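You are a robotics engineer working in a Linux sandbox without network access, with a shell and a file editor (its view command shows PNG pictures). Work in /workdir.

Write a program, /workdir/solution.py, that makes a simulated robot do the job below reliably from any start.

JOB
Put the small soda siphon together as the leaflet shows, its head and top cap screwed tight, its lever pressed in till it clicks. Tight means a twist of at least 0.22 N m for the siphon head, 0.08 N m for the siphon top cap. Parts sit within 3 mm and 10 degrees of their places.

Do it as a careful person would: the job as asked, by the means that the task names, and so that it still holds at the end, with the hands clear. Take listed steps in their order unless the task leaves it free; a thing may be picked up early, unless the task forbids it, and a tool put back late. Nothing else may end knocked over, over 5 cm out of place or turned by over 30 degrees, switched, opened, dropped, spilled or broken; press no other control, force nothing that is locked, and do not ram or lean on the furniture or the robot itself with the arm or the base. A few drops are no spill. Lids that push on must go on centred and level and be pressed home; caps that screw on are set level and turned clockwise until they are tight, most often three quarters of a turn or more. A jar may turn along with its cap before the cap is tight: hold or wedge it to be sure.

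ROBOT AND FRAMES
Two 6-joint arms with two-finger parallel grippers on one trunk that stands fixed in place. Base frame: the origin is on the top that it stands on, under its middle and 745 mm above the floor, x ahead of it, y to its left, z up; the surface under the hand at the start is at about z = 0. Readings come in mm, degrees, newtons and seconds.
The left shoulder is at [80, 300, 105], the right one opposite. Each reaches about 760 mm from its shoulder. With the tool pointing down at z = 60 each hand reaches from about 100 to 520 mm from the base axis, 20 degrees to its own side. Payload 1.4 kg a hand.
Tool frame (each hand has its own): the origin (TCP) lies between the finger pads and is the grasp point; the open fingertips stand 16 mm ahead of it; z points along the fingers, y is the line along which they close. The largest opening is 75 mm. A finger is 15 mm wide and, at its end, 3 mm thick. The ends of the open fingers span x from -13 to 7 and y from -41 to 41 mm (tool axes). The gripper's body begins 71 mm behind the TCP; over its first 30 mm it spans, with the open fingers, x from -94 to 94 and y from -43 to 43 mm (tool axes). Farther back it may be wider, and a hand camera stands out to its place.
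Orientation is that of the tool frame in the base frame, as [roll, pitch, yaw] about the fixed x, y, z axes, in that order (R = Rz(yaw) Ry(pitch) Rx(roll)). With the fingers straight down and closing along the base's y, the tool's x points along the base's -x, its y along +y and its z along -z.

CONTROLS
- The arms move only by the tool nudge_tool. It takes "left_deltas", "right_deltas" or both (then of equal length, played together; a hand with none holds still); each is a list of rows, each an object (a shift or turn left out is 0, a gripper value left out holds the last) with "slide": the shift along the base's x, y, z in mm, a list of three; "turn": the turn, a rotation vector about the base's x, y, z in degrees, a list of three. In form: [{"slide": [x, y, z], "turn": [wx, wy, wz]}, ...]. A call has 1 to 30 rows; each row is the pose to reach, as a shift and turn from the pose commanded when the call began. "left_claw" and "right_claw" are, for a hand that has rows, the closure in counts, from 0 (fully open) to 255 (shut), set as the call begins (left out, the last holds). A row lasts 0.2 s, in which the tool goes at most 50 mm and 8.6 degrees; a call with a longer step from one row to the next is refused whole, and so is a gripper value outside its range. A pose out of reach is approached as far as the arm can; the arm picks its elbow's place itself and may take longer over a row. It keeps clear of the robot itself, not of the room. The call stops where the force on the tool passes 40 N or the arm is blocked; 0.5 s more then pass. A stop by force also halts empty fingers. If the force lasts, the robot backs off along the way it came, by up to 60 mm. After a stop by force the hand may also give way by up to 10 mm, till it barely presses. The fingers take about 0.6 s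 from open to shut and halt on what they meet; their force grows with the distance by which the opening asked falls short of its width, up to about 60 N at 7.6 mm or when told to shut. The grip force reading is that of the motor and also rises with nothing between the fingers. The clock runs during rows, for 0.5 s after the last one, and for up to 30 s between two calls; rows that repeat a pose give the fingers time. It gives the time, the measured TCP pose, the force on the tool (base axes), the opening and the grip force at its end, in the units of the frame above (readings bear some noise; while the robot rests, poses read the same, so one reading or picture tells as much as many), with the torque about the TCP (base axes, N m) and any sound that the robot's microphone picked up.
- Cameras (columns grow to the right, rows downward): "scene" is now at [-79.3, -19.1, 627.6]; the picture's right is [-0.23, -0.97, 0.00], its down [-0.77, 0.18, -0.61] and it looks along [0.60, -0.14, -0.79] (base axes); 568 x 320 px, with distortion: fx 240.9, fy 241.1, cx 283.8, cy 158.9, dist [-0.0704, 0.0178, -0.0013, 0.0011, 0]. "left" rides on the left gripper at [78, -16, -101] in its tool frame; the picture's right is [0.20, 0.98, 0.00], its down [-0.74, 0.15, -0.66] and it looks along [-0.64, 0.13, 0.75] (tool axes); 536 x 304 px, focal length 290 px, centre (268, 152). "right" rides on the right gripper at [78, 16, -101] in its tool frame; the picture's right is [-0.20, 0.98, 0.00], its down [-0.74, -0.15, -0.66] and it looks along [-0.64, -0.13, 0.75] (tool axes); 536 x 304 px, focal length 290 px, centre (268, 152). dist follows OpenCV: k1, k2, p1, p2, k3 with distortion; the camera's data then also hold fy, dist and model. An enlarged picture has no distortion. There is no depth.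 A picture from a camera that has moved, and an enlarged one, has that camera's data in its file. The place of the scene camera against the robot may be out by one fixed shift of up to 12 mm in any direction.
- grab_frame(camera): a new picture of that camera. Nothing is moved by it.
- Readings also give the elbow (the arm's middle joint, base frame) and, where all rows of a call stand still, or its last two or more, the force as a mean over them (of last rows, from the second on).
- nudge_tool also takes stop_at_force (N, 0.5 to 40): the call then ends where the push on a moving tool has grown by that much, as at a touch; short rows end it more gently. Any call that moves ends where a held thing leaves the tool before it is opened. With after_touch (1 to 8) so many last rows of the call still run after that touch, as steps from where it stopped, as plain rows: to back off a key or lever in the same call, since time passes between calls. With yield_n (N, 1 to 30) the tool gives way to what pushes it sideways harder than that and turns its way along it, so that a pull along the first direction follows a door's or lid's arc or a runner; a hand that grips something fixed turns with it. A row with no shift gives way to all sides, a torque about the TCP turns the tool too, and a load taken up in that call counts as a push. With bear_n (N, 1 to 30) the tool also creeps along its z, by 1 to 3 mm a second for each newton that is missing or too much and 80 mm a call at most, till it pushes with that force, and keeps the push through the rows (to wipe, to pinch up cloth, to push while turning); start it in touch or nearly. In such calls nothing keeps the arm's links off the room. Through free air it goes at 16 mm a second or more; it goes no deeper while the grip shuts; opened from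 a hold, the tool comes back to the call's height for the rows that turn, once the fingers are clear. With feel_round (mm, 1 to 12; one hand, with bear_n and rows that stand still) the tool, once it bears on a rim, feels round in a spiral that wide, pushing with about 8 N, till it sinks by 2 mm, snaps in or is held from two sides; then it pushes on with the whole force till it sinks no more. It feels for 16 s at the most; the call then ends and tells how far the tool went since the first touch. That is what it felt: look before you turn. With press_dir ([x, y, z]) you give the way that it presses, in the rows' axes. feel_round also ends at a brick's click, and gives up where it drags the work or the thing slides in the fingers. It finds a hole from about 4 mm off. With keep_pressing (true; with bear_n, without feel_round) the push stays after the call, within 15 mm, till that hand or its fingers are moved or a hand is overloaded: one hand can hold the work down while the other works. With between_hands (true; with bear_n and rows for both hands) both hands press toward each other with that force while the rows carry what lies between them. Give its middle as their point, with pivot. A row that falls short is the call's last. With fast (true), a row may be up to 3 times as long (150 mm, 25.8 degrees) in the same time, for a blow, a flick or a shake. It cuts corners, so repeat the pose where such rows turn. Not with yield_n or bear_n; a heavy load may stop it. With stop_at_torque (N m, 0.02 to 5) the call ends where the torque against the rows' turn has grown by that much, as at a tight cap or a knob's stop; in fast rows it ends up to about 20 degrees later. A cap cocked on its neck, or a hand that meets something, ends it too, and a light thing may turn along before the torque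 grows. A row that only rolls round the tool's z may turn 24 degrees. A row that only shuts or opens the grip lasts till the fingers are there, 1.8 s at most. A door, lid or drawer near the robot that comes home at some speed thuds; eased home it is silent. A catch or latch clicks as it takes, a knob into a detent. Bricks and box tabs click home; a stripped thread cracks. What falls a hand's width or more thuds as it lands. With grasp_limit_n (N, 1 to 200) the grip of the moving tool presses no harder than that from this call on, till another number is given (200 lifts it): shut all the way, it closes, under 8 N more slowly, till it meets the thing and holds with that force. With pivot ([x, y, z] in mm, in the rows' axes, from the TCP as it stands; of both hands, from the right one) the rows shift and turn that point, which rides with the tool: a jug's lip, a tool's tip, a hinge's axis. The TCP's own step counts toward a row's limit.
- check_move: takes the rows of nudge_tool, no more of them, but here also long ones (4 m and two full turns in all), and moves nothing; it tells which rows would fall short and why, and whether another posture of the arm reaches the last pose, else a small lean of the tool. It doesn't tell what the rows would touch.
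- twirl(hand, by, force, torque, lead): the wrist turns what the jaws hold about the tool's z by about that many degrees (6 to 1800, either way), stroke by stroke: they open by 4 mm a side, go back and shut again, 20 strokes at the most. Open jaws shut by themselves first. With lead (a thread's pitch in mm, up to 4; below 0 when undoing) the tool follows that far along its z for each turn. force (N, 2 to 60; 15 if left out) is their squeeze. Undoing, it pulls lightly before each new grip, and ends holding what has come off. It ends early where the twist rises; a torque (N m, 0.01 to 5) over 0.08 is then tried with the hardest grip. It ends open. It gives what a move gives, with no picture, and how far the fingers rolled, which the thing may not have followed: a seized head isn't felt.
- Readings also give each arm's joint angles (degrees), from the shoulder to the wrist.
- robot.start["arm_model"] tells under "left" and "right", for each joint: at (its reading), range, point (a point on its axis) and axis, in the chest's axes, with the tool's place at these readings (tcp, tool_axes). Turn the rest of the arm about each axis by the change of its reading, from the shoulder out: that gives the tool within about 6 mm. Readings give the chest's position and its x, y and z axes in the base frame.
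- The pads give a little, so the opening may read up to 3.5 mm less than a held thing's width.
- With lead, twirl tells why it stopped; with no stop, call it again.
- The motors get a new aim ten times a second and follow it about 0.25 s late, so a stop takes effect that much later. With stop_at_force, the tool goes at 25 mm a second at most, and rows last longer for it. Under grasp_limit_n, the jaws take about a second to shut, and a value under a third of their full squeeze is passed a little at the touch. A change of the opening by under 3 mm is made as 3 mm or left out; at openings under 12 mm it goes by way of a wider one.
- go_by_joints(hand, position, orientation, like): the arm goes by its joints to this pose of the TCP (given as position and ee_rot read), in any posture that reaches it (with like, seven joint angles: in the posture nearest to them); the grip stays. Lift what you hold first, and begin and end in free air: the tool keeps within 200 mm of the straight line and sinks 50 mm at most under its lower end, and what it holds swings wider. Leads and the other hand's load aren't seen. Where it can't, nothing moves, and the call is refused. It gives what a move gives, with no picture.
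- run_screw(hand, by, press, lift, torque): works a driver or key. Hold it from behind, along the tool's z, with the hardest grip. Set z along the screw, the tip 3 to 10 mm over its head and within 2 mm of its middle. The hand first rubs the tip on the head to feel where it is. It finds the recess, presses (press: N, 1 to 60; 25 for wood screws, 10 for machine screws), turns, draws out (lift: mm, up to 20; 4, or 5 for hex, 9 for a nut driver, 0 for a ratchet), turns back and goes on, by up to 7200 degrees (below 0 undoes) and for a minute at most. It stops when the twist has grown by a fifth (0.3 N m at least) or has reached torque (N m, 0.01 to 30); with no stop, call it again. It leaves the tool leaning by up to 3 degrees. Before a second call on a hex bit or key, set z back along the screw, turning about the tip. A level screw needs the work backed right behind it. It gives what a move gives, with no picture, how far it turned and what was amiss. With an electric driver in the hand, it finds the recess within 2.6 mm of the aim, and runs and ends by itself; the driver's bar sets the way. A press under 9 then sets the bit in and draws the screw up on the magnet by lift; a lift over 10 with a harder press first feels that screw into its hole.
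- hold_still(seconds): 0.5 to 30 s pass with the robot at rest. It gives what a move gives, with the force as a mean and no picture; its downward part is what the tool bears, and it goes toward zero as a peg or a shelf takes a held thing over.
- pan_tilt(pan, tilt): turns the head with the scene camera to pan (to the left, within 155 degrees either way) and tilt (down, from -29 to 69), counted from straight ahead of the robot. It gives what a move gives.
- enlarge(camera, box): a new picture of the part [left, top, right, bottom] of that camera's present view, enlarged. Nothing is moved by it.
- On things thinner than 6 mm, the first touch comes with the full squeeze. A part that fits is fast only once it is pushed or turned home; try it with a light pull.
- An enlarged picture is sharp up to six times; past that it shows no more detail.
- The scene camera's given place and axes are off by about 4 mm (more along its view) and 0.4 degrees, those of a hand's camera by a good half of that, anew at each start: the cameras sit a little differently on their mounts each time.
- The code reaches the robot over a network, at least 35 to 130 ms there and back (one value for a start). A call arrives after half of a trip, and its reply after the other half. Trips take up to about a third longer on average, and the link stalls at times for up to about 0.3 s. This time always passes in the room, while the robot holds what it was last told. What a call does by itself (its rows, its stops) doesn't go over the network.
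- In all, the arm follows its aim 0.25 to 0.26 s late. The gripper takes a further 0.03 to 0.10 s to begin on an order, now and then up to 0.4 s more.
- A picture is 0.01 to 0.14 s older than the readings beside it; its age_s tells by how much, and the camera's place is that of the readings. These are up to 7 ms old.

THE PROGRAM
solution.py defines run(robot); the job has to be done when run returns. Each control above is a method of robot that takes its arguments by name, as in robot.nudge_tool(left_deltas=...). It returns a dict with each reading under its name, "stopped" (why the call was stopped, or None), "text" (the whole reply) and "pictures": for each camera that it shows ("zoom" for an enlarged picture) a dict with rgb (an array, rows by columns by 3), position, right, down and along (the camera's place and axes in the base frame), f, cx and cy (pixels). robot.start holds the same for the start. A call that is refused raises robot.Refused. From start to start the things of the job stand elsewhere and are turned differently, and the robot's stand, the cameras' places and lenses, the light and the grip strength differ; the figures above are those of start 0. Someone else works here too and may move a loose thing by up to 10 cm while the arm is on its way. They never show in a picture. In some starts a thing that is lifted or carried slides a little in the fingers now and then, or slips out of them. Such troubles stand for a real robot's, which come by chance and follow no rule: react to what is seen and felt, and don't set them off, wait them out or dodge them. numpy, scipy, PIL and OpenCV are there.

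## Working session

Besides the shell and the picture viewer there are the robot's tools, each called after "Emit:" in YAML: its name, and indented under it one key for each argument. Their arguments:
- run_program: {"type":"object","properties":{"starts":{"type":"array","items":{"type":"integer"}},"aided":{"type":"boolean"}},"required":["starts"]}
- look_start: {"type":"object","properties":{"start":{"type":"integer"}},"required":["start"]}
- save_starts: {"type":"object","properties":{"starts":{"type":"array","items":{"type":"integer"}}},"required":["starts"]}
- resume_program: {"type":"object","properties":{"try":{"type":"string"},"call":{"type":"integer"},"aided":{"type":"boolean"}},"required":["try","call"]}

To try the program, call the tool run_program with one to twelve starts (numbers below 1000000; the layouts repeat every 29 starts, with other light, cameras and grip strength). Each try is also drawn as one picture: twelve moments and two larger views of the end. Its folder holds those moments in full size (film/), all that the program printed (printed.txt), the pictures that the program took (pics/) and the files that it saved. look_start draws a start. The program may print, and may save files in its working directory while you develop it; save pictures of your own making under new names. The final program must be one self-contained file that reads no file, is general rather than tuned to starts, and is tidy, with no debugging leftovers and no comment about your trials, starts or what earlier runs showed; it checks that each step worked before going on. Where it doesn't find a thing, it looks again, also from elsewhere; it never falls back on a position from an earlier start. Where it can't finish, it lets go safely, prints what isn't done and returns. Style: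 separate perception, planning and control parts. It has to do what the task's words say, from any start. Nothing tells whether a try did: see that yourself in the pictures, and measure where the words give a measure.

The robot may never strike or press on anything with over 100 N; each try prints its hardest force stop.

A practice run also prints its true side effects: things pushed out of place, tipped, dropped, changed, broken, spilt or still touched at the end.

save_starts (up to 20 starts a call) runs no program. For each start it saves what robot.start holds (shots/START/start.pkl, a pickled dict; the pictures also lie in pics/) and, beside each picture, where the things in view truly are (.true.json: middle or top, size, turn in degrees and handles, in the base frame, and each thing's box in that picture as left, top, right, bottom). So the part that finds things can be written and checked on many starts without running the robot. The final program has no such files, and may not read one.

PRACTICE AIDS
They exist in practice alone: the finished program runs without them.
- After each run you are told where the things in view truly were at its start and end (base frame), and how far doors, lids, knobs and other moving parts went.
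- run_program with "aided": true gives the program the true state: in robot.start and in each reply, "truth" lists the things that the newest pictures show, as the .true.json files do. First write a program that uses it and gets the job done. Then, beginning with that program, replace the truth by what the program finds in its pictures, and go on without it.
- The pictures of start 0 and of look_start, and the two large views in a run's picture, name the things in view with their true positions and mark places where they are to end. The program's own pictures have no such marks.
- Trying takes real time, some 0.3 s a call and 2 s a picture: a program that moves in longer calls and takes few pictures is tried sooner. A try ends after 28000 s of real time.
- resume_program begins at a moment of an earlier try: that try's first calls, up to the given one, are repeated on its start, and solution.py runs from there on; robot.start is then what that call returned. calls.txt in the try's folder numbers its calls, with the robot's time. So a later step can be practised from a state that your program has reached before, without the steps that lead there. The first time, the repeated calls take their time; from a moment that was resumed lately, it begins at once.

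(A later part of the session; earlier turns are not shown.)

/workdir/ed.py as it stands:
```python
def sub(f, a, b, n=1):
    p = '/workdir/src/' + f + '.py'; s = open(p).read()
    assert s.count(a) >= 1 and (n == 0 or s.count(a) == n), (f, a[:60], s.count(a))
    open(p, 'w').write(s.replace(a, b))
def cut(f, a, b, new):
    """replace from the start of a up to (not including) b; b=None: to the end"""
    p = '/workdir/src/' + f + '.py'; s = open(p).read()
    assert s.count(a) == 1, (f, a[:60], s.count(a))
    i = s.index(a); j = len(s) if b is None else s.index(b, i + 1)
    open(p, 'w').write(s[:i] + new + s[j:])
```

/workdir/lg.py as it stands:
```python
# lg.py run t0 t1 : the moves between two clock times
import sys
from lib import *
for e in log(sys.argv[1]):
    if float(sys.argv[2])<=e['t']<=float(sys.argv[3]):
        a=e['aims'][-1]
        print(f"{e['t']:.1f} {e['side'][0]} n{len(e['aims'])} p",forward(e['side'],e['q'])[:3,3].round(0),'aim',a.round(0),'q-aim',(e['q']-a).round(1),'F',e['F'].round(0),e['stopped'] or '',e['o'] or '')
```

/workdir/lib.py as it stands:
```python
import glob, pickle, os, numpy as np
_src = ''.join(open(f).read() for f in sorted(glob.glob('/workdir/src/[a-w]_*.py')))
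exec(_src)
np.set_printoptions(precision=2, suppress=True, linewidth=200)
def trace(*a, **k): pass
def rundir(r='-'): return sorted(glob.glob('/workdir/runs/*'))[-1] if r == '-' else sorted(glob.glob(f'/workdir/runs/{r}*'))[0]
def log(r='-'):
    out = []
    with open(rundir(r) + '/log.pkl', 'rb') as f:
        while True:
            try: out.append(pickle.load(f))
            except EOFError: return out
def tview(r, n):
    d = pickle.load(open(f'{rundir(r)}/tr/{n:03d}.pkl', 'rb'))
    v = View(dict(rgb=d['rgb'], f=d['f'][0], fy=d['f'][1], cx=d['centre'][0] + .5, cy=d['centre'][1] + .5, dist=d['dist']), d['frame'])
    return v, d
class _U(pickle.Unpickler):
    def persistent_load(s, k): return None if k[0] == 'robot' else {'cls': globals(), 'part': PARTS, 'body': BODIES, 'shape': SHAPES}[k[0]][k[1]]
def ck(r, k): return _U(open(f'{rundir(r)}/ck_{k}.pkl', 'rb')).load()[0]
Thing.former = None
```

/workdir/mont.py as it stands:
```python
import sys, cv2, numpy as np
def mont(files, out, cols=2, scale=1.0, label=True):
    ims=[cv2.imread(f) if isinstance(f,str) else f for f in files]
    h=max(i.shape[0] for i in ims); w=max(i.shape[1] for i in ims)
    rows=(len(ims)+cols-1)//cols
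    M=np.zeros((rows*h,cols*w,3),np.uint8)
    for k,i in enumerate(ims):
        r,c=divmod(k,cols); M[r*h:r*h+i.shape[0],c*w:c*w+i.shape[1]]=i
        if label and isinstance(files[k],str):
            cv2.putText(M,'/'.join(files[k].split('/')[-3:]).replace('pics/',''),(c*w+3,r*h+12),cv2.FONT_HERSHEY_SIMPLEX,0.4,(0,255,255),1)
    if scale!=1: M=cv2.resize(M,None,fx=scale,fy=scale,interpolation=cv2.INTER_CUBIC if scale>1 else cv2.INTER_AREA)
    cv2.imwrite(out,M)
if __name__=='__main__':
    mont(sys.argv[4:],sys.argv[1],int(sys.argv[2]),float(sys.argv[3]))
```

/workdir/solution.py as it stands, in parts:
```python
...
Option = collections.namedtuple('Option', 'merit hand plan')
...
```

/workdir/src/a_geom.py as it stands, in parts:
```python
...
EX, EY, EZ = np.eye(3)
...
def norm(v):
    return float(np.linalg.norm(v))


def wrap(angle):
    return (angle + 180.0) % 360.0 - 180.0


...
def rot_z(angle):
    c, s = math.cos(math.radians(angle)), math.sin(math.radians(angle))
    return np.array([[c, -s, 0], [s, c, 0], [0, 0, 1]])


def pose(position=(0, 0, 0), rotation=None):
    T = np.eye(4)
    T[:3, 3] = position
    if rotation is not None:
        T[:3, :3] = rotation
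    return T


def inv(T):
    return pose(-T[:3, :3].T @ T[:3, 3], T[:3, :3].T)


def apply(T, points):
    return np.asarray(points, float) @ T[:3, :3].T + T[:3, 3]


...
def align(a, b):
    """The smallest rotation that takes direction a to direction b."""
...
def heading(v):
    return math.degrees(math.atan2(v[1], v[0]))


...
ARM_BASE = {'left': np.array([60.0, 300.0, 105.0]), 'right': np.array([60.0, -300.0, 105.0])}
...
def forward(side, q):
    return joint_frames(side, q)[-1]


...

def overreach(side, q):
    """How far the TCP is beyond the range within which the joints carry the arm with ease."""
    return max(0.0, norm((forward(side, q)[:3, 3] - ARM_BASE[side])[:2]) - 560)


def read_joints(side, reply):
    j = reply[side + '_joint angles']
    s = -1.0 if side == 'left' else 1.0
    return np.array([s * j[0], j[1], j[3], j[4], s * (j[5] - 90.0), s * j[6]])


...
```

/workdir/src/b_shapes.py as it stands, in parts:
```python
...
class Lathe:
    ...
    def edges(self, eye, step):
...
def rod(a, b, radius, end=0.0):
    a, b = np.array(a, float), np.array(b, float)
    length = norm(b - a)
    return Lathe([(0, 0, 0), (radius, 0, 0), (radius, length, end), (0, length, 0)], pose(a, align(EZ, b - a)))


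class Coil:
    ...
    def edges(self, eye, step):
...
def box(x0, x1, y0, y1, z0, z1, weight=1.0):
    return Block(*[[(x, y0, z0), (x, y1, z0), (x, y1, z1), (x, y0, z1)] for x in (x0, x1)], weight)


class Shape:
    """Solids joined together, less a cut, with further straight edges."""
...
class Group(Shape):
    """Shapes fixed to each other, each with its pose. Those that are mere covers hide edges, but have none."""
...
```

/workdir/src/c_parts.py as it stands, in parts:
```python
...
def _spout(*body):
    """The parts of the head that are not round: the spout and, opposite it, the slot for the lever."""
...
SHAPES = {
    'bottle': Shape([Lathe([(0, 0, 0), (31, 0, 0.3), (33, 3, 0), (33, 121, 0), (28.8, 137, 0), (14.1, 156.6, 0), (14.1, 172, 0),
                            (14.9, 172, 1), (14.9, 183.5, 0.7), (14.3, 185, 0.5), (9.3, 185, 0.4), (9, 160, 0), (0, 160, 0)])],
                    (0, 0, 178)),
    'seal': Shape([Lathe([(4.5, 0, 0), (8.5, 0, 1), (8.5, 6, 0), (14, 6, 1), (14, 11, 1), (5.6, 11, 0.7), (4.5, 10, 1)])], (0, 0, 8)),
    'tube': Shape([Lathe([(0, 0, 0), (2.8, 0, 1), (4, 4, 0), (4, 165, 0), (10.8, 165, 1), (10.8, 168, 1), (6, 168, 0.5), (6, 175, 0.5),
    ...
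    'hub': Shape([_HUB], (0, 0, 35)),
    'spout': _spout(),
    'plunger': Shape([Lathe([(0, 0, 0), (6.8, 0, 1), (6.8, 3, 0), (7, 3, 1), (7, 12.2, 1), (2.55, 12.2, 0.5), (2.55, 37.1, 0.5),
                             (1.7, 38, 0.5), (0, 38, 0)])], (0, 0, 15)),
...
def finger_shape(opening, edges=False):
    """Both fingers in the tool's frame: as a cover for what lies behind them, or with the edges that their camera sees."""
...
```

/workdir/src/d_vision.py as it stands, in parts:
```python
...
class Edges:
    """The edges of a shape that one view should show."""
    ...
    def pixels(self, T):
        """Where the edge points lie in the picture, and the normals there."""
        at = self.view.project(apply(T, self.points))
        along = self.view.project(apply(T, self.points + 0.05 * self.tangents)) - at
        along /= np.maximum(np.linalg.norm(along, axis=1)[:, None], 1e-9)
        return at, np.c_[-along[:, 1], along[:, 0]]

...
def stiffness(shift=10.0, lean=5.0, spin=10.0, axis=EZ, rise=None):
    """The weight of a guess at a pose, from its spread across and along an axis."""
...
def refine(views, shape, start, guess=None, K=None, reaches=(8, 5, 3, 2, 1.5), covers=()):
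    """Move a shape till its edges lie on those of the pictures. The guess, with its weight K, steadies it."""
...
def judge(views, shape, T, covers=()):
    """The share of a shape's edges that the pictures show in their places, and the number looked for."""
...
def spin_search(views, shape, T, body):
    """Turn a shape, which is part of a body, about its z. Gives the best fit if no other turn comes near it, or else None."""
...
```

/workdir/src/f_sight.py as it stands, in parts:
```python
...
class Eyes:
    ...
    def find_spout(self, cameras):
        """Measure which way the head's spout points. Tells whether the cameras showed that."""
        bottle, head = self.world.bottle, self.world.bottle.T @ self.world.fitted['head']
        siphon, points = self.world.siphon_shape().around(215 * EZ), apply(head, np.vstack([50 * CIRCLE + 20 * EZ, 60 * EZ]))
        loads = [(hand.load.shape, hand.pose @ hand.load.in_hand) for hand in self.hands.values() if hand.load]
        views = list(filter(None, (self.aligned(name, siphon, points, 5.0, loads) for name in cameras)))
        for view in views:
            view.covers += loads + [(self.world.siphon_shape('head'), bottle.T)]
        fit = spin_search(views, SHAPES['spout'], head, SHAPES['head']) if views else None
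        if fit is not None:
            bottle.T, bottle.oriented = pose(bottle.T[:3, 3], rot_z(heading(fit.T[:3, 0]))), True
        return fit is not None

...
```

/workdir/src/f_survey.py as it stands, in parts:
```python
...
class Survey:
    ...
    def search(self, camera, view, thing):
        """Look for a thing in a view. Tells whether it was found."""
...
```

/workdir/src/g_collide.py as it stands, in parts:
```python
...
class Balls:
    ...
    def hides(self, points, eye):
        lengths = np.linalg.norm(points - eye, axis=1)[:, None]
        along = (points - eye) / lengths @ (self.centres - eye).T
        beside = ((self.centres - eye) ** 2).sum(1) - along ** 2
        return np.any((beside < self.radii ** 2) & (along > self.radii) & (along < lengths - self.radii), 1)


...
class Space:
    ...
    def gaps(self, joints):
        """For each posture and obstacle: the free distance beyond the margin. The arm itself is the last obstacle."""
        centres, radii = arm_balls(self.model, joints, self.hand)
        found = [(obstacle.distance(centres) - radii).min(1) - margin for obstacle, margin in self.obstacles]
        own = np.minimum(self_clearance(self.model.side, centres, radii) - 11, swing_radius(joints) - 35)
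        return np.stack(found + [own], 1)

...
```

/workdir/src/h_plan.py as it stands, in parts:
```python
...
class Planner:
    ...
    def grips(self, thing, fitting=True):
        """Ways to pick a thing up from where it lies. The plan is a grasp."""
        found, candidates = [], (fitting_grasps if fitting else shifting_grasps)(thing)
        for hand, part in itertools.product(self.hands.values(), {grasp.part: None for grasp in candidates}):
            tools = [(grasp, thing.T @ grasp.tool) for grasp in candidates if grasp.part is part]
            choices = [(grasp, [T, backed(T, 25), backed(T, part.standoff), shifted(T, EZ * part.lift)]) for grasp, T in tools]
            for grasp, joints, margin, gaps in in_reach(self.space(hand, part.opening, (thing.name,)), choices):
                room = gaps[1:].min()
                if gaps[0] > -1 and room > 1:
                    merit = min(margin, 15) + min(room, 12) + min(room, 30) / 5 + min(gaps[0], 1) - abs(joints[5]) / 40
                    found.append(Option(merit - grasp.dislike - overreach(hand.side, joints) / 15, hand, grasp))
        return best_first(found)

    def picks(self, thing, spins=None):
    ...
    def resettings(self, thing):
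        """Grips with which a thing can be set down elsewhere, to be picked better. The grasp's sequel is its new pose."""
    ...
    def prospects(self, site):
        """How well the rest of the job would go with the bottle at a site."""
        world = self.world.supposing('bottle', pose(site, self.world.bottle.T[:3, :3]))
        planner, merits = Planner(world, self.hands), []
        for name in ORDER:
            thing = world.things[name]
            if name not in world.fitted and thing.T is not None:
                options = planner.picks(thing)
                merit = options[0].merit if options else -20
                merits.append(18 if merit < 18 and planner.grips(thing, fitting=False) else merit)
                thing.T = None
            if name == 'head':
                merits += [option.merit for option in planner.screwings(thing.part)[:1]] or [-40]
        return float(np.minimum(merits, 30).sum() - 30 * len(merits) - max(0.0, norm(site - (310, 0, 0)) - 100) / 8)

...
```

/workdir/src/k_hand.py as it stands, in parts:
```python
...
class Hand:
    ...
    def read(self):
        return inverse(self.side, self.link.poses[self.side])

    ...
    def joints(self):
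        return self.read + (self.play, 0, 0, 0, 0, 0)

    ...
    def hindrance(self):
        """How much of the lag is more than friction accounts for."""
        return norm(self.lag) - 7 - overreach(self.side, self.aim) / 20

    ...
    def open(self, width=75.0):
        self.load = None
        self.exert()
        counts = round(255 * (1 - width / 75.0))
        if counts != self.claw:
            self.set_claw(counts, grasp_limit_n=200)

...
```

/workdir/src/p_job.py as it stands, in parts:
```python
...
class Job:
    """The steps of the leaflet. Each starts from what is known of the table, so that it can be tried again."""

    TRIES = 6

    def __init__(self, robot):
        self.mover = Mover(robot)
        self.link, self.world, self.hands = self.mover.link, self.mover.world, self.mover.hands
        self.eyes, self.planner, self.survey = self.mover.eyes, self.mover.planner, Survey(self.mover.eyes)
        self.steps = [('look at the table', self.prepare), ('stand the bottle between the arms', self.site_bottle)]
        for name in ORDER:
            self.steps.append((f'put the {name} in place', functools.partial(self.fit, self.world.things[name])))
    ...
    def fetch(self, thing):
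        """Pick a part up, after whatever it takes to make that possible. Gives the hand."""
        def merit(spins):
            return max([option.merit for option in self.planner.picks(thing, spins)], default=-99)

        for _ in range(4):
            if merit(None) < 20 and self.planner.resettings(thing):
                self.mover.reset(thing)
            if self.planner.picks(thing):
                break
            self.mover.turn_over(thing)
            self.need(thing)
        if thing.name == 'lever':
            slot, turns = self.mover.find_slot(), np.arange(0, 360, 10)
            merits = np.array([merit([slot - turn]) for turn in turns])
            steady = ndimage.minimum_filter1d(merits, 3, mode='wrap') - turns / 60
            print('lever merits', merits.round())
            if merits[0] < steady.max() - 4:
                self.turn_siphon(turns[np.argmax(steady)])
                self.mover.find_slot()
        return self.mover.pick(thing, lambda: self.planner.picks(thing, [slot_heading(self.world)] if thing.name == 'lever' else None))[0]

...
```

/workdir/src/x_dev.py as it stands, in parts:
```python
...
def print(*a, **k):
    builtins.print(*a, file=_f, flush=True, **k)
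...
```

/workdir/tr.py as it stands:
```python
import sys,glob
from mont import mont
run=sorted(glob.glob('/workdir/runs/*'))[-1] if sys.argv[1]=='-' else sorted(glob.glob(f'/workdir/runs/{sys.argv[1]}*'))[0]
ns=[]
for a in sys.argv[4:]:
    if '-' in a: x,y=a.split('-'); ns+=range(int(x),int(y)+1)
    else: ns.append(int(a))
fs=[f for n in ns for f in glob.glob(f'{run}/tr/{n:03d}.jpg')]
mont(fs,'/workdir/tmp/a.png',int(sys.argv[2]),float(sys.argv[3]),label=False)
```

```bash
cd /workdir && python3 lg.py 060_start21 168 182 | cut -c1-200; sed -n '/^def spin_search/,$p' src/d_vision.py; grep -n "spin\|# 7[0-9] \|# 8[01] " runs/060_start22/out.txt | cut -c1-100 | head -24
```

```text
169.3 r n14 p [ 290. -299.  498.] aim [  0. -14.  40.  80.  -0.  -0.] q-aim [-0.7 -0.   0.4 -0.2 -1.4 -0.4] F [ 0.  1. -6.]  
174.2 l n20 p [372. 299. 488.] aim [ -8. -19.  68.  47. -11.  11.] q-aim [0.1 0.1 0.1 1.3 0.2 0.1] F [1. 3. 6.]  
178.8 l n20 p [456. -51.  58.] aim [-49.  51.  49.  62. -10.  57.] q-aim [ 0.2 -0.1  0.5 -0.1  0.2 -0.3] F [-6.  8. -4.]  
180.7 l n4 p [456. -53.  41.] aim [-50.  58.  41.  67. -13.  56.] q-aim [ 0.1 -0.3  0.2 -0.   0.4  0.2] F [-3.  5. -1.]  
181.4 l n1 p [456. -54.  41.] aim [-50.  58.  41.  68. -13.  55.] q-aim [ 0.2 -0.5 -0.2  0.   0.5  0.1] F [-5.  6. -1.]  
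def spin_search(views, shape, T, body):
    """Turn a shape, which is part of a body, about its z. Gives the best fit if no other turn comes near it, or else None."""
    def glimpse(view, T):
        shrink = int(np.clip(round(0.8 * view.scale(apply(T, shape.middle))), 2, 5))
        edges = Edges(view, shape, T, spacing=2.0 * shrink, covers=[(body, T)])
        if not len(edges):
            return 0.0
        at, normals = edges.pixels(T)
        x, y = (at / shrink).astype(int).T
        bins = np.round(np.arctan2(normals[:, 1], normals[:, 0]) * 8 / np.pi).astype(int) % 8
        return float(edges.weights @ (np.array(direction_maps(view, shrink))[bins, y, x] - 0.25))

    def evidence(fit):
        return fit.count * (fit.score - 0.3)

    poses = [T @ pose(rotation=rot_z(turn)) for turn in range(0, 360, 2)]
    glimpses = np.array([sum(glimpse(view, T) for view in views) for T in poses])
    peaks = np.flatnonzero(glimpses == ndimage.maximum_filter1d(glimpses, 15, mode='wrap'))
    fits = [refine(views, shape, poses[k], K=stiffness(0.15, 0.2, 4), covers=[(body, poses[k])]) for k in peaks[np.argsort(-glimpses[peaks])[:4]]]
    best, second = sorted(fits + [Fit(T)], key=evidence, reverse=True)[:2]
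    print('   spin', [(round(heading(f.T[:3, 0]), 1), round(evidence(f)), round(f.score, 2), round(float(f.covariance[5, 5]) ** 0.5, 2)) for f in fits])
    return best if evidence(best) > 5 + 1.5 * max(evidence(second), 0) else None
126:  # 70 siphon scene 0.62 n139 [261.7   42.03  -7.97] axis [-0.03 -0.05]
127:  # 71 single 0.63 n198 [258.97  43.76 193.23] axis [1.14 0.34]
133:  # 72 siphon right 0.92 n14 [258.03  43.25  -0.32] axis [-0.05 -0.07]
134:  # 73 siphon left 0.80 n83 [253.82  44.02   0.86] axis [ 0.07 -0.23]
135:  # 74 seated head 0.68 n239 [258.61  44.3  181.62] axis [-0.08  0.21]
138:  # 75 sight bottle 0.76 n275 [258.62  40.46  -1.53] axis [-0.32  0.22]
140:  # 76 sight bottle 0.77 n214 [255.88  44.45   1.06] axis [-0.47  0.43]
155:  # 77 siphon left 0.72 n267 [256.71  42.91   2.39] axis [0.22 0.69]
156:  # 78 siphon right 0.78 n329 [260.09  42.52  -1.27] axis [-0.33  0.24]
157:   spin [(-159.1, 5, 0.38, 0.32), (178.1, 1, 0.31, 0.36), (59.7, -3, 0.27, 0.56), (-11.4, -27, 0
158:  # 79 siphon left 0.75 n296 [257.15  43.5    1.32] axis [0.15 0.46]
159:   spin [(-158.7, 0, 0.3, 0.6), (7.0, -5, 0.23, 0.85), (-37.7, -5, 0.11, 0.4), (-74.1, -6, 0.18,
160:  # 80 siphon left 0.69 n292 [255.73  42.13   1.78] axis [0.19 0.83]
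161:   spin [(-159.9, 1, 0.35, 0.31), (30.0, -4, 0.23, 0.48), (76.5, -4, 0.26, 0.83), (-23.4, -6, 0.
164:  # 81 examine bottle c0.65 0.72 n73 [260.23  42.75  -0.  ] axis [-0.51 -0.7 ]
173:   spin [(-163.3, 9, 0.41, 0.2), (53.4, -12, 0.2, 0.6), (82.8, -14, 0.18, 0.31), (5.2, -14, 0.14
223:   spin [(-44.2, 21, 0.66, 0.21), (-15.2, 4, 0.43, 0.9), (60.8, -10, 0.19, 0.43), (-80.6, -2, 0.
```

```bash
cd /workdir && python3 tr.py 060_start22 2 0.9 77-80
```

```text
(no output)
```

View /workdir/tmp/a.png

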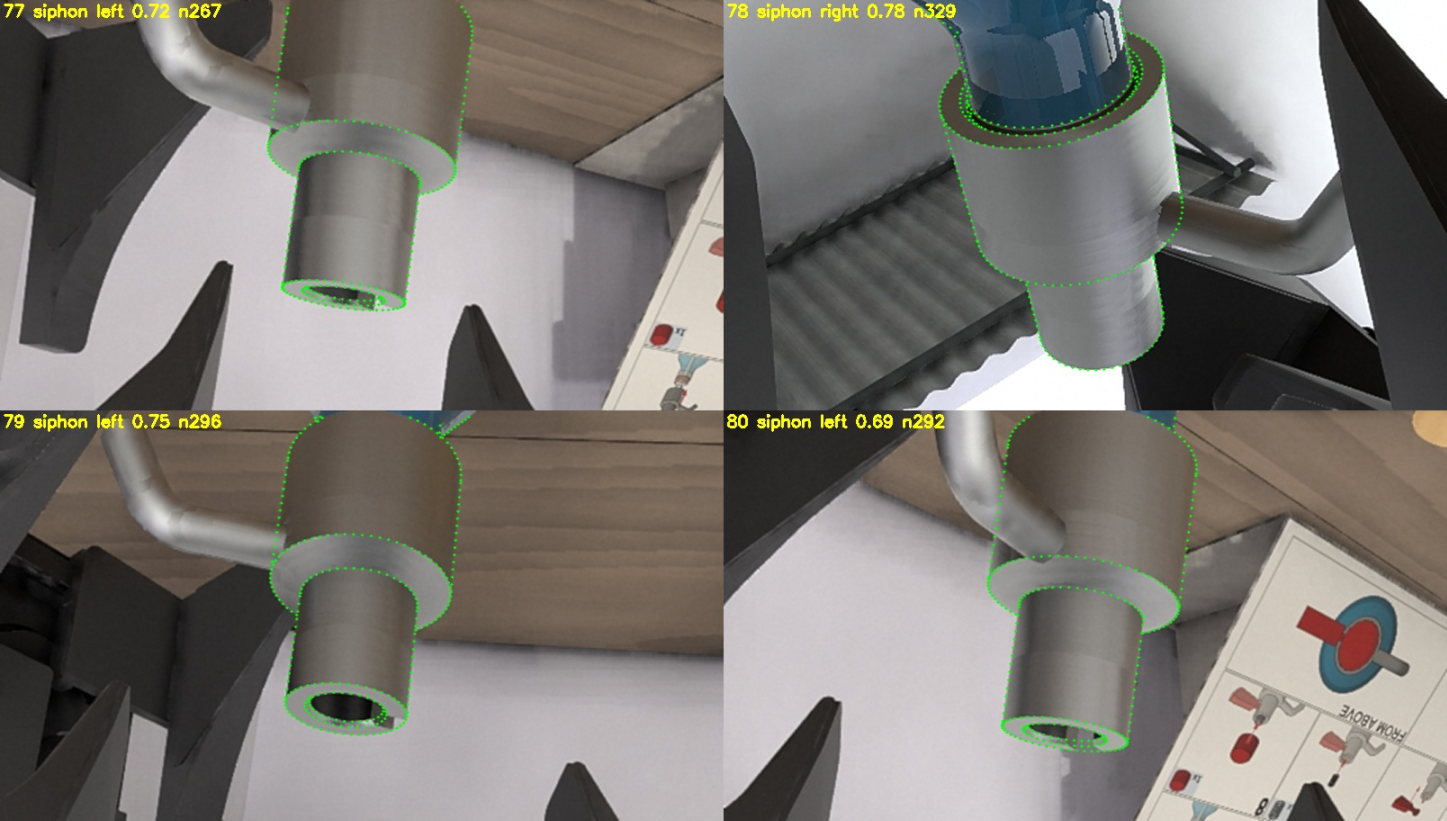

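```bash
cd /workdir && sed -n '/^class Edges/,/^def spin_search/p' src/d_vision.py
```

```text
class Edges:
    """The edges of a shape that one view should show."""

    def __init__(self, view, shape, T, spacing=5.0, covers=()):
        step = max(spacing / view.scale(apply(T, shape.middle)), 0.25)
        points, tangents, weights = shape.edges(apply(inv(T), view.eye), step)
        world = apply(T, points)
        keep = view.holds(view.project(world)) & ((world - view.eye) @ view.frame[:3, 2] > 5)
        for cover, where in list(covers) + view.covers:
            back = inv(where)
            if keep.any():
                keep[keep] = ~cover.hides(apply(back, world[keep]), apply(back, view.eye))
        self.view, self.points, self.tangents, self.weights = view, points[keep], tangents[keep], weights[keep]

    def __len__(self):
        return len(self.points)

    def pixels(self, T):
        """Where the edge points lie in the picture, and the normals there."""
        at = self.view.project(apply(T, self.points))
        along = self.view.project(apply(T, self.points + 0.05 * self.tangents)) - at
        along /= np.maximum(np.linalg.norm(along, axis=1)[:, None], 1e-9)
        return at, np.c_[-along[:, 1], along[:, 0]]

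    def search(self, T, reach):
        """Along each normal: the offset of the likeliest edge in the picture, and how clear that edge is."""
        at, normals = self.pixels(T)
        steps = np.arange(-math.ceil(reach) - 1.0, math.ceil(reach) + 1.01, 0.5)
        picture = self.view.smooth(0.8 if reach < 5 else 1.2)
        profile = 0
        for slide in (-2.0, 0.0, 2.0):
            grid = (at + slide * np.c_[normals[:, 1], -normals[:, 0]])[:, None] + steps[None, :, None] * normals[:, None]
            profile = profile + cv2.remap(picture, grid.astype(np.float32), None, cv2.INTER_LINEAR, borderMode=cv2.BORDER_REPLICATE) / 3
        slope = np.linalg.norm(((profile[:, 2:] - profile[:, :-2]) / profile.mean(1, keepdims=True)) @ TONES, axis=2)
        peak = (slope[:, 1:-1] >= slope[:, :-2]) & (slope[:, 1:-1] > slope[:, 2:])
        clear = slope[:, 1:-1] ** 2 / (slope[:, 1:-1] ** 2 + 0.035 ** 2)
        best = np.argmax(peak * np.sqrt(slope[:, 1:-1]) * clear * np.exp(-(steps[2:-2] / reach) ** 2), 1)
        i = np.arange(len(at))
        a, b, c = slope[i, best], slope[i, best + 1], slope[i, best + 2]
        offset = steps[2:-2][best] + 0.25 * np.clip((a - c) / np.minimum(a - 2 * b + c, -1e-9), -1, 1)
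        return at + offset[:, None] * normals, normals, clear[i, best] * peak[i, best]


class Fit:
    """A fitted pose, with the share of its edges that were found and its covariance (shift, turn)."""

    def __init__(self, T, score=0.0, count=0, covariance=None):
        self.T, self.score, self.count = T, score, count
        self.covariance = np.eye(6) * 1e4 if covariance is None else covariance

    @property
    def position(self):
        return self.T[:3, 3]

    @property
    def axis(self):
        return self.T[:3, 2]


def stiffness(shift=10.0, lean=5.0, spin=10.0, axis=EZ, rise=None):
    """The weight of a guess at a pose, from its spread across and along an axis."""
    along = np.outer(axis, axis)
    across = np.eye(3) - along
    K = np.zeros((6, 6))
    K[:3, :3] = across / shift ** 2 + along / (shift if rise is None else rise) ** 2
    K[3:, 3:] = across / lean ** 2 + along / spin ** 2
    return K


def refine(views, shape, start, guess=None, K=None, reaches=(8, 5, 3, 2, 1.5), covers=()):
    """Move a shape till its edges lie on those of the pictures. The guess, with its weight K, steadies it."""
    T = start.copy()
    guess = start if guess is None else guess
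    K = stiffness() if K is None else K
    H = K
    for reach in reaches:
        edges = [e for e in (Edges(v, shape, T, covers=covers) for v in views) if len(e) > 3]
        if not edges:
            return Fit(T)
        for _ in range(2):
            marks = [e.search(T, reach) for e in edges]
            for _ in range(3):
                middle = apply(T, shape.middle)
                H = K.copy()
                g = K @ np.r_[apply(guess, shape.middle) - middle, rotvec(guess[:3, :3] @ T[:3, :3].T)]
                for e, (target, normals, clear) in zip(edges, marks):
                    world = apply(T, e.points)
                    at = e.view.project(world)
                    miss = ((target - at) * normals).sum(1)
                    push = np.stack([((e.view.project(world + 0.01 * d) - at) * normals).sum(1) * 100 for d in np.eye(3)], 1)
                    J = np.c_[push, np.radians(np.cross(world - middle, push))]
                    spread = 0.3 * reach
                    w = e.weights * clear / (1 + (miss / spread) ** 2) ** 2 / (spread + 0.5) ** 2
                    H += (J.T * w) @ J
                    g += J.T @ (w * miss)
                step = np.linalg.solve(H, g)
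                T = shifted(turned(T, rot(step[3:]), middle), step[:3])
    score, count = judge(views, shape, T, covers)
    return Fit(T, score, count, np.linalg.inv(H))


def judge(views, shape, T, covers=()):
    """The share of a shape's edges that the pictures show in their places, and the number looked for."""
    found = total = 0.0
    for e in (Edges(v, shape, T, covers=covers) for v in views):
        if len(e):
            target, normals, clear = e.search(T, 3.0)
            miss = ((target - e.pixels(T)[0]) * normals).sum(1)
            found += float((e.weights * clear * np.exp(-(miss / 1.3) ** 2)).sum())
            total += float(e.weights.sum())
    return found / max(total, 8.0), total


def direction_maps(view, shrink):
    """For eight directions: how much like an edge across that direction each pixel of the shrunk picture is."""
    key = ('directions', shrink)
    if key not in view._tone:
        tone = cv2.resize(view.tone(0.8 if shrink < 2 else 1.2), None, fx=1 / shrink, fy=1 / shrink, interpolation=cv2.INTER_AREA)
        gx, gy = (cv2.Sobel(tone, cv2.CV_32F, *d, scale=1 / 8) for d in ((1, 0), (0, 1)))
        xx, yy, xy = (gx * gx).sum(2), (gy * gy).sum(2), (gx * gy).sum(2)
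        maps = []
        for a in np.arange(8) * np.pi / 8:
            across = (xx - yy) * math.cos(2 * a) + 2 * xy * math.sin(2 * a)
            likeness = np.maximum(across / (xx + yy + 0.035 ** 2), 0) ** 1.5
            maps.append(cv2.GaussianBlur(cv2.dilate(likeness.astype(np.float32), np.ones((2, 2), np.uint8)), (0, 0), 0.8))
        view._tone[key] = maps
    return view._tone[key]


def slide_search(view, shape, T, reach, shrink=2, covers=(), keep=2):
    """Slide a shape's edges over the picture by up to reach millimetres; gives the best (score, pose) pairs."""
    edges = Edges(view, shape, T, spacing=3.0 * shrink, covers=covers)
    if len(edges) < 8:
        return []
    middle = apply(T, shape.middle)
    n = min(int(reach * view.scale(middle) / shrink) + 1, 150)
    maps = [cv2.copyMakeBorder(m, n + 1, n + 1, n + 1, n + 1, cv2.BORDER_CONSTANT, value=0.15) for m in direction_maps(view, shrink)]
    at, normals = edges.pixels(T)
    bins = np.round(np.arctan2(normals[:, 1], normals[:, 0]) * 8 / np.pi).astype(int) % 8
    total = np.zeros((2 * n + 1, 2 * n + 1), np.float32)
    for (x, y), b, w in zip(np.round((at + 0.5) / shrink).astype(int), bins, edges.weights):
        total += np.float32(w) * maps[b][y + 1:y + 2 * n + 2, x + 1:x + 2 * n + 2]
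    total /= edges.weights.sum()
    found = []
    for _ in range(keep):
        y, x = np.unravel_index(np.argmax(total), total.shape)
        ray = view.ray(view.project(middle) + shrink * np.array([x - n, y - n]))
        found.append((float(total[y, x]), shifted(T, view.eye + ray * norm(middle - view.eye) - middle)))
        total[max(y - 3, 0):y + 4, max(x - 3, 0):x + 4] = 0
    return found


def locate(views, shape, guesses, reach, K, covers=(), tries=4, shrink=2):
    """Find a shape near any of the guessed poses. The first view is searched, and all of them fit it."""
    starts = [(score, T, guess) for guess in guesses for score, T in slide_search(views[0], shape, guess, reach, shrink, covers)]
    starts.sort(key=lambda s: -s[0])
    fits = [refine(views, shape, T, guess, K, covers=covers) for _, T, guess in starts[:tries]]
    return max(fits, key=lambda f: f.score, default=Fit(guesses[0]))


def spin_search(views, shape, T, body):
```

```bash
cd /workdir && cat > g5.py <<'E'
from lib import *
import re,sys
cases=[]
for d in sorted(glob.glob('runs/060_start*')+glob.glob('runs/053_start*')):
    L=open(d+'/out.txt').read().split('\n')
    for i,l in enumerate(L):
        if l.startswith('   spin'):
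            sp=eval(l[8:]); best=max(sp,key=lambda s:s[1]); j=i-1
            while re.match(r'  # \d+ siphon',L[j]):
                if 'scene' not in L[j]: cases.append((d[5:],int(L[j].split()[1]),best))
                j-=1
out=[]; ims=[]
for r,n,best in cases:
    v,d=tview(r,n); Tb=d['poses'][0]
    if d['fit'][0]<0.5: continue
    head=pose(apply(Tb,(0,0,172.6)),align(EZ,Tb[:3,2])@rot_z(best[0]))
    v.covers=[(finger_shape(60),d['covers'][0])]
    f0=refine([v],SHAPES['spout'],head,K=stiffness(0.15,0.2,4),covers=[(SHAPES['head'],head)])
    f1=refine([v],SHAPES['spout'],head,K=stiffness(0.5,1,4),covers=[(SHAPES['head'],head)])
    f2=refine([v],SHAPES['head'],head,K=stiffness(1,1,4))
    f3=judge([v],SHAPES['spout'],f2.T,[(SHAPES['head'],f2.T)])
    if f0.count>25:
        out.append((f0.score,f1.score,f3[0],wrap(heading(f0.T[:3,0])-best[0]),wrap(heading(f2.T[:3,0])-best[0]),*apply(inv(head),apply(f1.T,(44,0,28)))-(44,0,28)))
        if r=='060_start22':
            print(r,n,np.array(out[-1]))
            im=v.rgb[...,::-1].copy(); im=cv2.resize(im,None,fx=1.5,fy=1.5)
            for p in Edges(v,SHAPES['spout'],f0.T,covers=[(SHAPES['head'],head)]).pixels(f0.T)[0]: cv2.circle(im,tuple(int(x) for x in (p+.5)*1.5),1,(0,255,0),-1)
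            ims.append(im)
out=np.array(out); print(len(out)); print(np.percentile(out,[10,50,90],axis=0))
cv2.imwrite('tmp/a.png',np.hstack(ims[1:3]))
E
python3 g5.py
```

```text
060_start22 77 [ 0.52  0.57  0.41 -1.36 -1.13  0.15 -0.63 -0.2 ]
060_start22 79 [ 0.2   0.34  0.35 -0.68 -0.52  0.2  -0.24  0.02]
060_start22 80 [ 0.32  0.29  0.33 -0.92 -0.51 -0.02 -0.48  0.44]
060_start22 85 [0.35 0.26 0.35 0.1  0.08 0.06 0.02 0.13]
060_start22 84 [ 0.38  0.48  0.35  0.84 -0.09  0.17  0.17  0.45]
060_start22 111 [ 0.55  0.63  0.48  2.62  0.01 -0.34  0.79 -0.78]
55
[[ 0.34  0.38  0.32 -1.49 -1.03 -0.24 -1.   -0.55]
 [ 0.52  0.56  0.46  0.05 -0.01 -0.03  0.01 -0.04]
 [ 0.69  0.72  0.55  2.56  0.72  0.07  0.87  0.39]]
```

View /workdir/tmp/a.png

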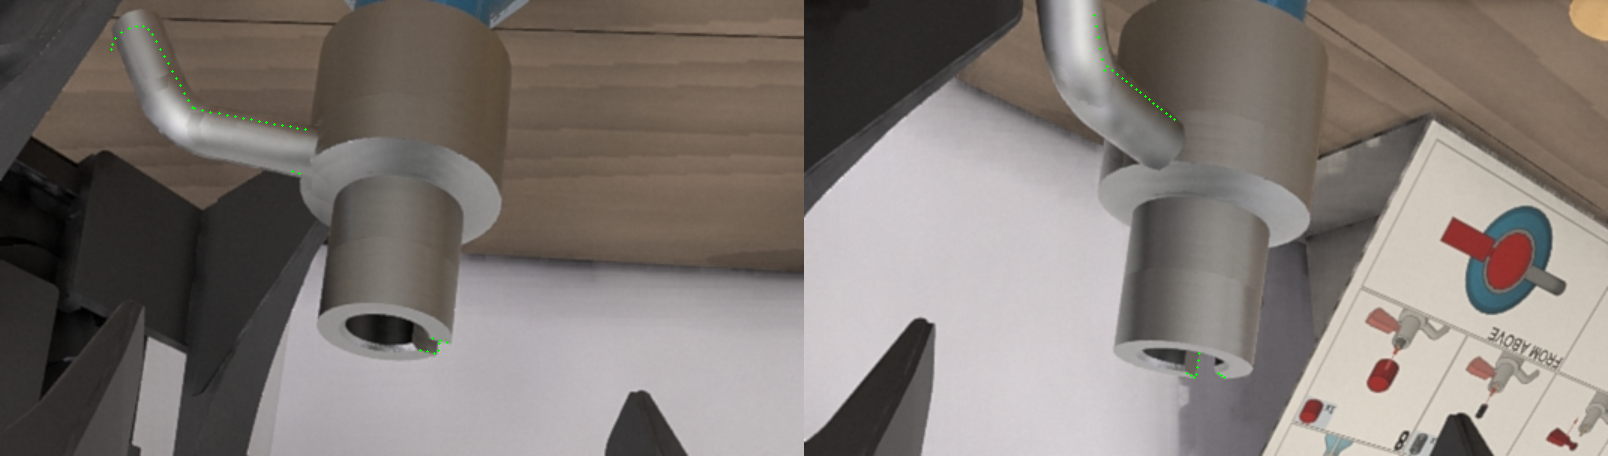

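```bash
cd /workdir && cat > g6.py <<'E'
from lib import *
v,d=tview('060_start22',79); Tb=d['poses'][0]
head=pose(apply(Tb,(0,0,172.6)),align(EZ,Tb[:3,2])@rot_z(-159.5))
eye=apply(inv(head),v.eye); print(eye)
sp=SHAPES['spout']
for s in sp.solids:
    for p,t,w in s.edges(eye,2): print(len(p),p[0],p[-1],sp.hides(p,eye).mean(),SHAPES['head'].hides(p,eye).mean())
print(len(Edges(v,sp,head)),len(Edges(v,sp,head,covers=[(SHAPES['head'],head)])), len(d['covers']))
E
python3 g6.py
```

```text
[  45.84 -157.58  131.34]
15 [14.57  2.1  28.31] [42.57  2.1  31.85] 0.0 0.2
15 [15.42 -2.24 21.64] [43.42 -2.24 25.19] 0.06666666666666667 0.26666666666666666
12 [52.43  1.04 11.16] [52.43 -1.04 11.16] 0.4166666666666667 0.4166666666666667
9 [47.62  1.41 30.03] [57.84  1.41 16.61] 0.0 0.0
9 [41.72 -1.59 25.54] [51.94 -1.59 12.11] 0.1111111111111111 0.1111111111111111
96 78 2
```

```bash
cd /workdir && cat > e1.py <<'E'
from ed import *
sub('c_parts', "    'spout': _spout(),\n", "    'spout': Group([(_spout(), np.eye(4))], [(_spout(_HUB), np.eye(4))], (0, 0, 35)),\n")
sub('d_vision', '''def spin_search(views, shape, T, body):
    """Turn a shape, which is part of a body, about its z.''', '''def spin_search(views, shape, T):
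    """Turn a shape about its z.''')
sub('d_vision', "spacing=2.0 * shrink, covers=[(body, T)])", "spacing=2.0 * shrink)")
sub('d_vision', "K=stiffness(0.15, 0.2, 4), covers=[(body, poses[k])])", "K=stiffness(0.15, 0.3, 4))")
sub('f_sight', "spin_search(views, SHAPES['spout'], head, SHAPES['head'])", "spin_search(views, SHAPES['spout'], head)")
sub('k_hand', "return norm(self.lag) - 7 - overreach(self.side, self.aim) / 20", "return norm(self.lag) - 7 - max(0.0, outreach(self.side, self.aim) - 400) / 25")
cut('a_geom', "def overreach(side, q):", "def read_joints", '''def outreach(side, q):
    """How far the TCP is from the axis about which the arm swings."""
    return norm((forward(side, q)[:3, 3] - ARM_BASE[side])[:2])


''')
sub('h_plan', """                room = gaps[1:].min()
                if gaps[0] > -1 and room > 1:
                    merit = min(margin, 15) + min(room, 12) + min(room, 30) / 5 + min(gaps[0], 1) - abs(joints[5]) / 40
                    found.append(Option(merit - grasp.dislike - overreach(hand.side, joints) / 15, hand, grasp))
""", """                room = gaps[1:].min()
                if gaps[0] > -2.5 and room > -6:
                    merit = min(margin, 15) + np.interp(room, (-6, 1, 12, 30), (-25, 1, 14.4, 18)) + np.interp(gaps[0], (-2.5, -1, 1), (-12, -1, 1))
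                    strain = abs(joints[5]) / 40 + max(0.0, outreach(hand.side, joints) - 560) / 15
                    found.append(Option(merit - grasp.dislike - strain, hand, grasp))
""")
sub('h_plan', """                merits.append(18 if merit < 18 and planner.grips(thing, fitting=False) else merit)
""", """                if merit < 18:
                    merit = max([merit] + [min(18, option.merit) for option in planner.grips(thing, fitting=False)[:1]])
                merits.append(merit)
""")
sub('p_job', """            if merit(None) < 20 and self.planner.resettings(thing):
""", """            direct = merit(None) - 3 * len(self.mover.tried)
            if direct < 30 and any(option.merit > direct + 45 for option in self.planner.resettings(thing)):
""")
sub('p_job', "TRIES = 6", "TRIES = 8")
E
python3 e1.py; sed -i "s/,covers=\[(SHAPES\['head'\],head)\]//g; s/,\[(SHAPES\['head'\],f2.T)\]//; s/0.15,0.2,4/0.15,0.3,4/" g5.py; python3 g5.py; cat ed.py
```

```text
060_start22 78 [ 0.3   0.3   0.3  -1.48 -1.33  0.06 -1.22  0.09]
060_start22 77 [ 0.42  0.46  0.41 -1.29 -1.13  0.09 -0.85 -0.19]
060_start22 79 [ 0.38  0.38  0.35 -0.7  -0.52 -0.09 -0.61  0.03]
060_start22 80 [ 0.35  0.45  0.33 -0.55 -0.51 -0.07 -0.72  1.02]
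060_start22 85 [ 0.36  0.39  0.35 -0.02  0.08  0.01  0.01  0.02]
060_start22 84 [ 0.36  0.4   0.35 -0.24 -0.09  0.1  -0.34  0.53]
060_start22 111 [ 0.48  0.48  0.48 -0.04  0.01  0.   -0.03  0.  ]
58
[[ 0.32  0.35  0.31 -1.17 -1.07 -0.2  -0.76 -0.33]
 [ 0.46  0.48  0.46 -0.09 -0.08 -0.02 -0.04 -0.04]
 [ 0.55  0.56  0.56  0.86  0.7   0.08  0.67  0.29]]
def sub(f, a, b, n=1):
    p = '/workdir/src/' + f + '.py'; s = open(p).read()
    assert s.count(a) >= 1 and (n == 0 or s.count(a) == n), (f, a[:60], s.count(a))
    open(p, 'w').write(s.replace(a, b))
def cut(f, a, b, new):
    """replace from the start of a up to (not including) b; b=None: to the end"""
    p = '/workdir/src/' + f + '.py'; s = open(p).read()
    assert s.count(a) == 1, (f, a[:60], s.count(a))
    i = s.index(a); j = len(s) if b is None else s.index(b, i + 1)
    open(p, 'w').write(s[:i] + new + s[j:])
```

```bash
cd /workdir && cat > g7.py <<'E'
exec(open('g5.py').read().split("out=[]")[0])
def make(p,*body):
    z0,x1,z1,x2,z2,x3,z3,r,r2,w,zs=p
    spout=[rod((14,0,z0),(x1,0,z1),r),rod((x1,0,z1),(x2,0,z2),r),rod((x2,0,z2),(x3,0,z3),r2,1.0)]
    lines=[[(-12.6,-w,zs),(-12.6,w,zs)]]
    for y in (-w,w): lines+=[[(-12.6,y,zs),(-12.6,y,59)],[(-12.6,y,59),(-8,y,59)]]
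    return Shape(list(body)+spout,(0,0,35),box(-20,-4,-w,w,zs,70) if body else None,lines)
V=[]
for r,n,best in cases:
    v,d=tview(r,n); Tb=d['poses'][0]
    if d['fit'][0]<0.6: continue
    head=pose(apply(Tb,(0,0,172.6)),align(EZ,Tb[:3,2])@rot_z(best[0])); v.covers=[(finger_shape(60),d['covers'][0])]
    f=refine([v],SHAPES['head'],head,K=stiffness(1,1,4))
    if judge([v],SHAPES['spout'],f.T)[1]>45: V.append([v,f.T])
V=V[::max(1,len(V)//22)]; print(len(V))
def soft(p):
    g=Group([(make(p),np.eye(4))],[(Shape([_HUB],(0,0,0),box(-20,-4,-p[9],p[9],p[10],70)),np.eye(4))],(0,0,35)); tot=n=0
    for v,T in V:
        e=Edges(v,g,T,spacing=7); t,nr,c=e.search(T,6.0); miss=((t-e.pixels(T)[0])*nr).sum(1)
        tot+=(c*np.exp(-(miss/2.0)**2)).sum(); n+=len(e)
    return tot/n
p=np.array([24.8,41,28.2,46,26,55.5,13.5,4,4,3.3,46]); best=soft(p); print(best)
for step in (1,0.5,0.5,0.25,0.12):
    for i in range(len(p)):
        for s in (1,-1):
            while True:
                q=p.copy(); q[i]+=s*step*(0.3 if i in (7,8,9) else 1); sc=soft(q)
                if sc>best+1e-4: p,best=q,sc
                else: break
    full=make(p,_HUB)
    for e in V: e[1]=refine([e[0]],full,e[1],K=stiffness(1,1,4),reaches=(3,2,1.5)).T
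    best=soft(p); print(step,p,best,flush=True)
ims=[]
for v,T in V[:6]:
    im=cv2.resize(v.rgb[...,::-1].copy(),None,fx=1.1,fy=1.1)
    for q in Edges(v,full,T).pixels(T)[0]: cv2.circle(im,tuple(int(x) for x in (q+.5)*1.1),1,(0,255,0),-1)
    ims.append(im)
cv2.imwrite('tmp/a.png',np.vstack([np.hstack(ims[:3]),np.hstack(ims[3:6])]))
E
time python3 g7.py
```

```text
25Traceback (most recent call last):
  File "/workdir/g7.py", line 22, in <module>
    p=np.array([24.8,41,28.2,46,26,55.5,13.5,4,4,3.3,46]); best=soft(p); print(best)
                                                                ~~~~^^^
  File "/workdir/g7.py", line 17, in soft
    g=Group([(make(p),np.eye(4))],[(Shape([_HUB],(0,0,0),box(-20,-4,-p[9],p[9],p[10],70)),np.eye(4))],(0,0,35)); tot=n=0
                                           ^^^^
NameError: name '_HUB' is not defined

real	0m8.753s
user	0m8.349s
sys	0m0.533s
```

View /workdir/tmp/a.png

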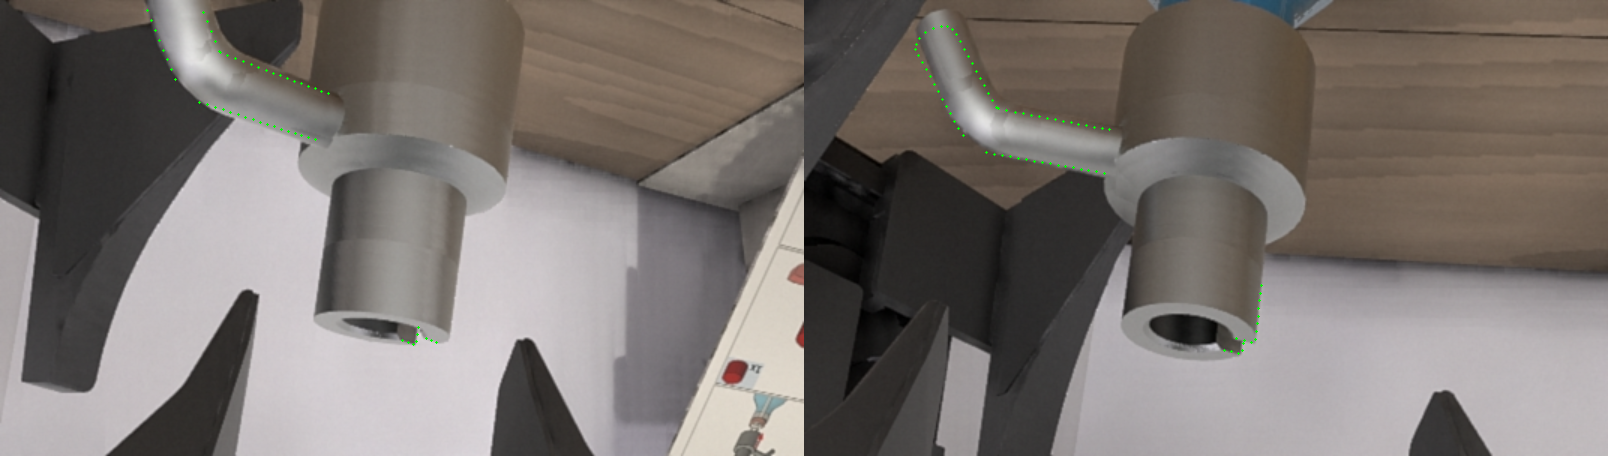

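```bash
cd /workdir && sed -i '1a from lib import _HUB' g7.py && sed -i 's/p=np.array(\[24.8,41,28.2,46,26,55.5,13.5,/p=np.array([24.8,41,28.2,46,26,56,11,/' g7.py && time python3 g7.py
```

```text
25
0.4283667882062124
1 [24.8 42.  28.2 46.  27.  56.  11.   4.   4.   3.3 46. ] 0.44382920119668906
0.5 [24.8  41.5  28.2  46.   27.   56.   11.    4.    4.15  3.15 46.  ] 0.456567673853459
0.5 [24.8  41.5  28.2  46.   27.   56.   11.    4.    4.3   3.15 46.  ] 0.45891734792743966
0.25 [25.05 41.5  28.2  46.   27.   56.   11.    4.08  4.3   3.15 45.75] 0.4704217329338703
0.12 [25.29 41.5  28.2  46.   27.   56.   11.    4.22  4.37  3.11 45.75] 0.48745019871794504
real	0m27.294s
user	0m26.855s
sys	0m0.575s
```

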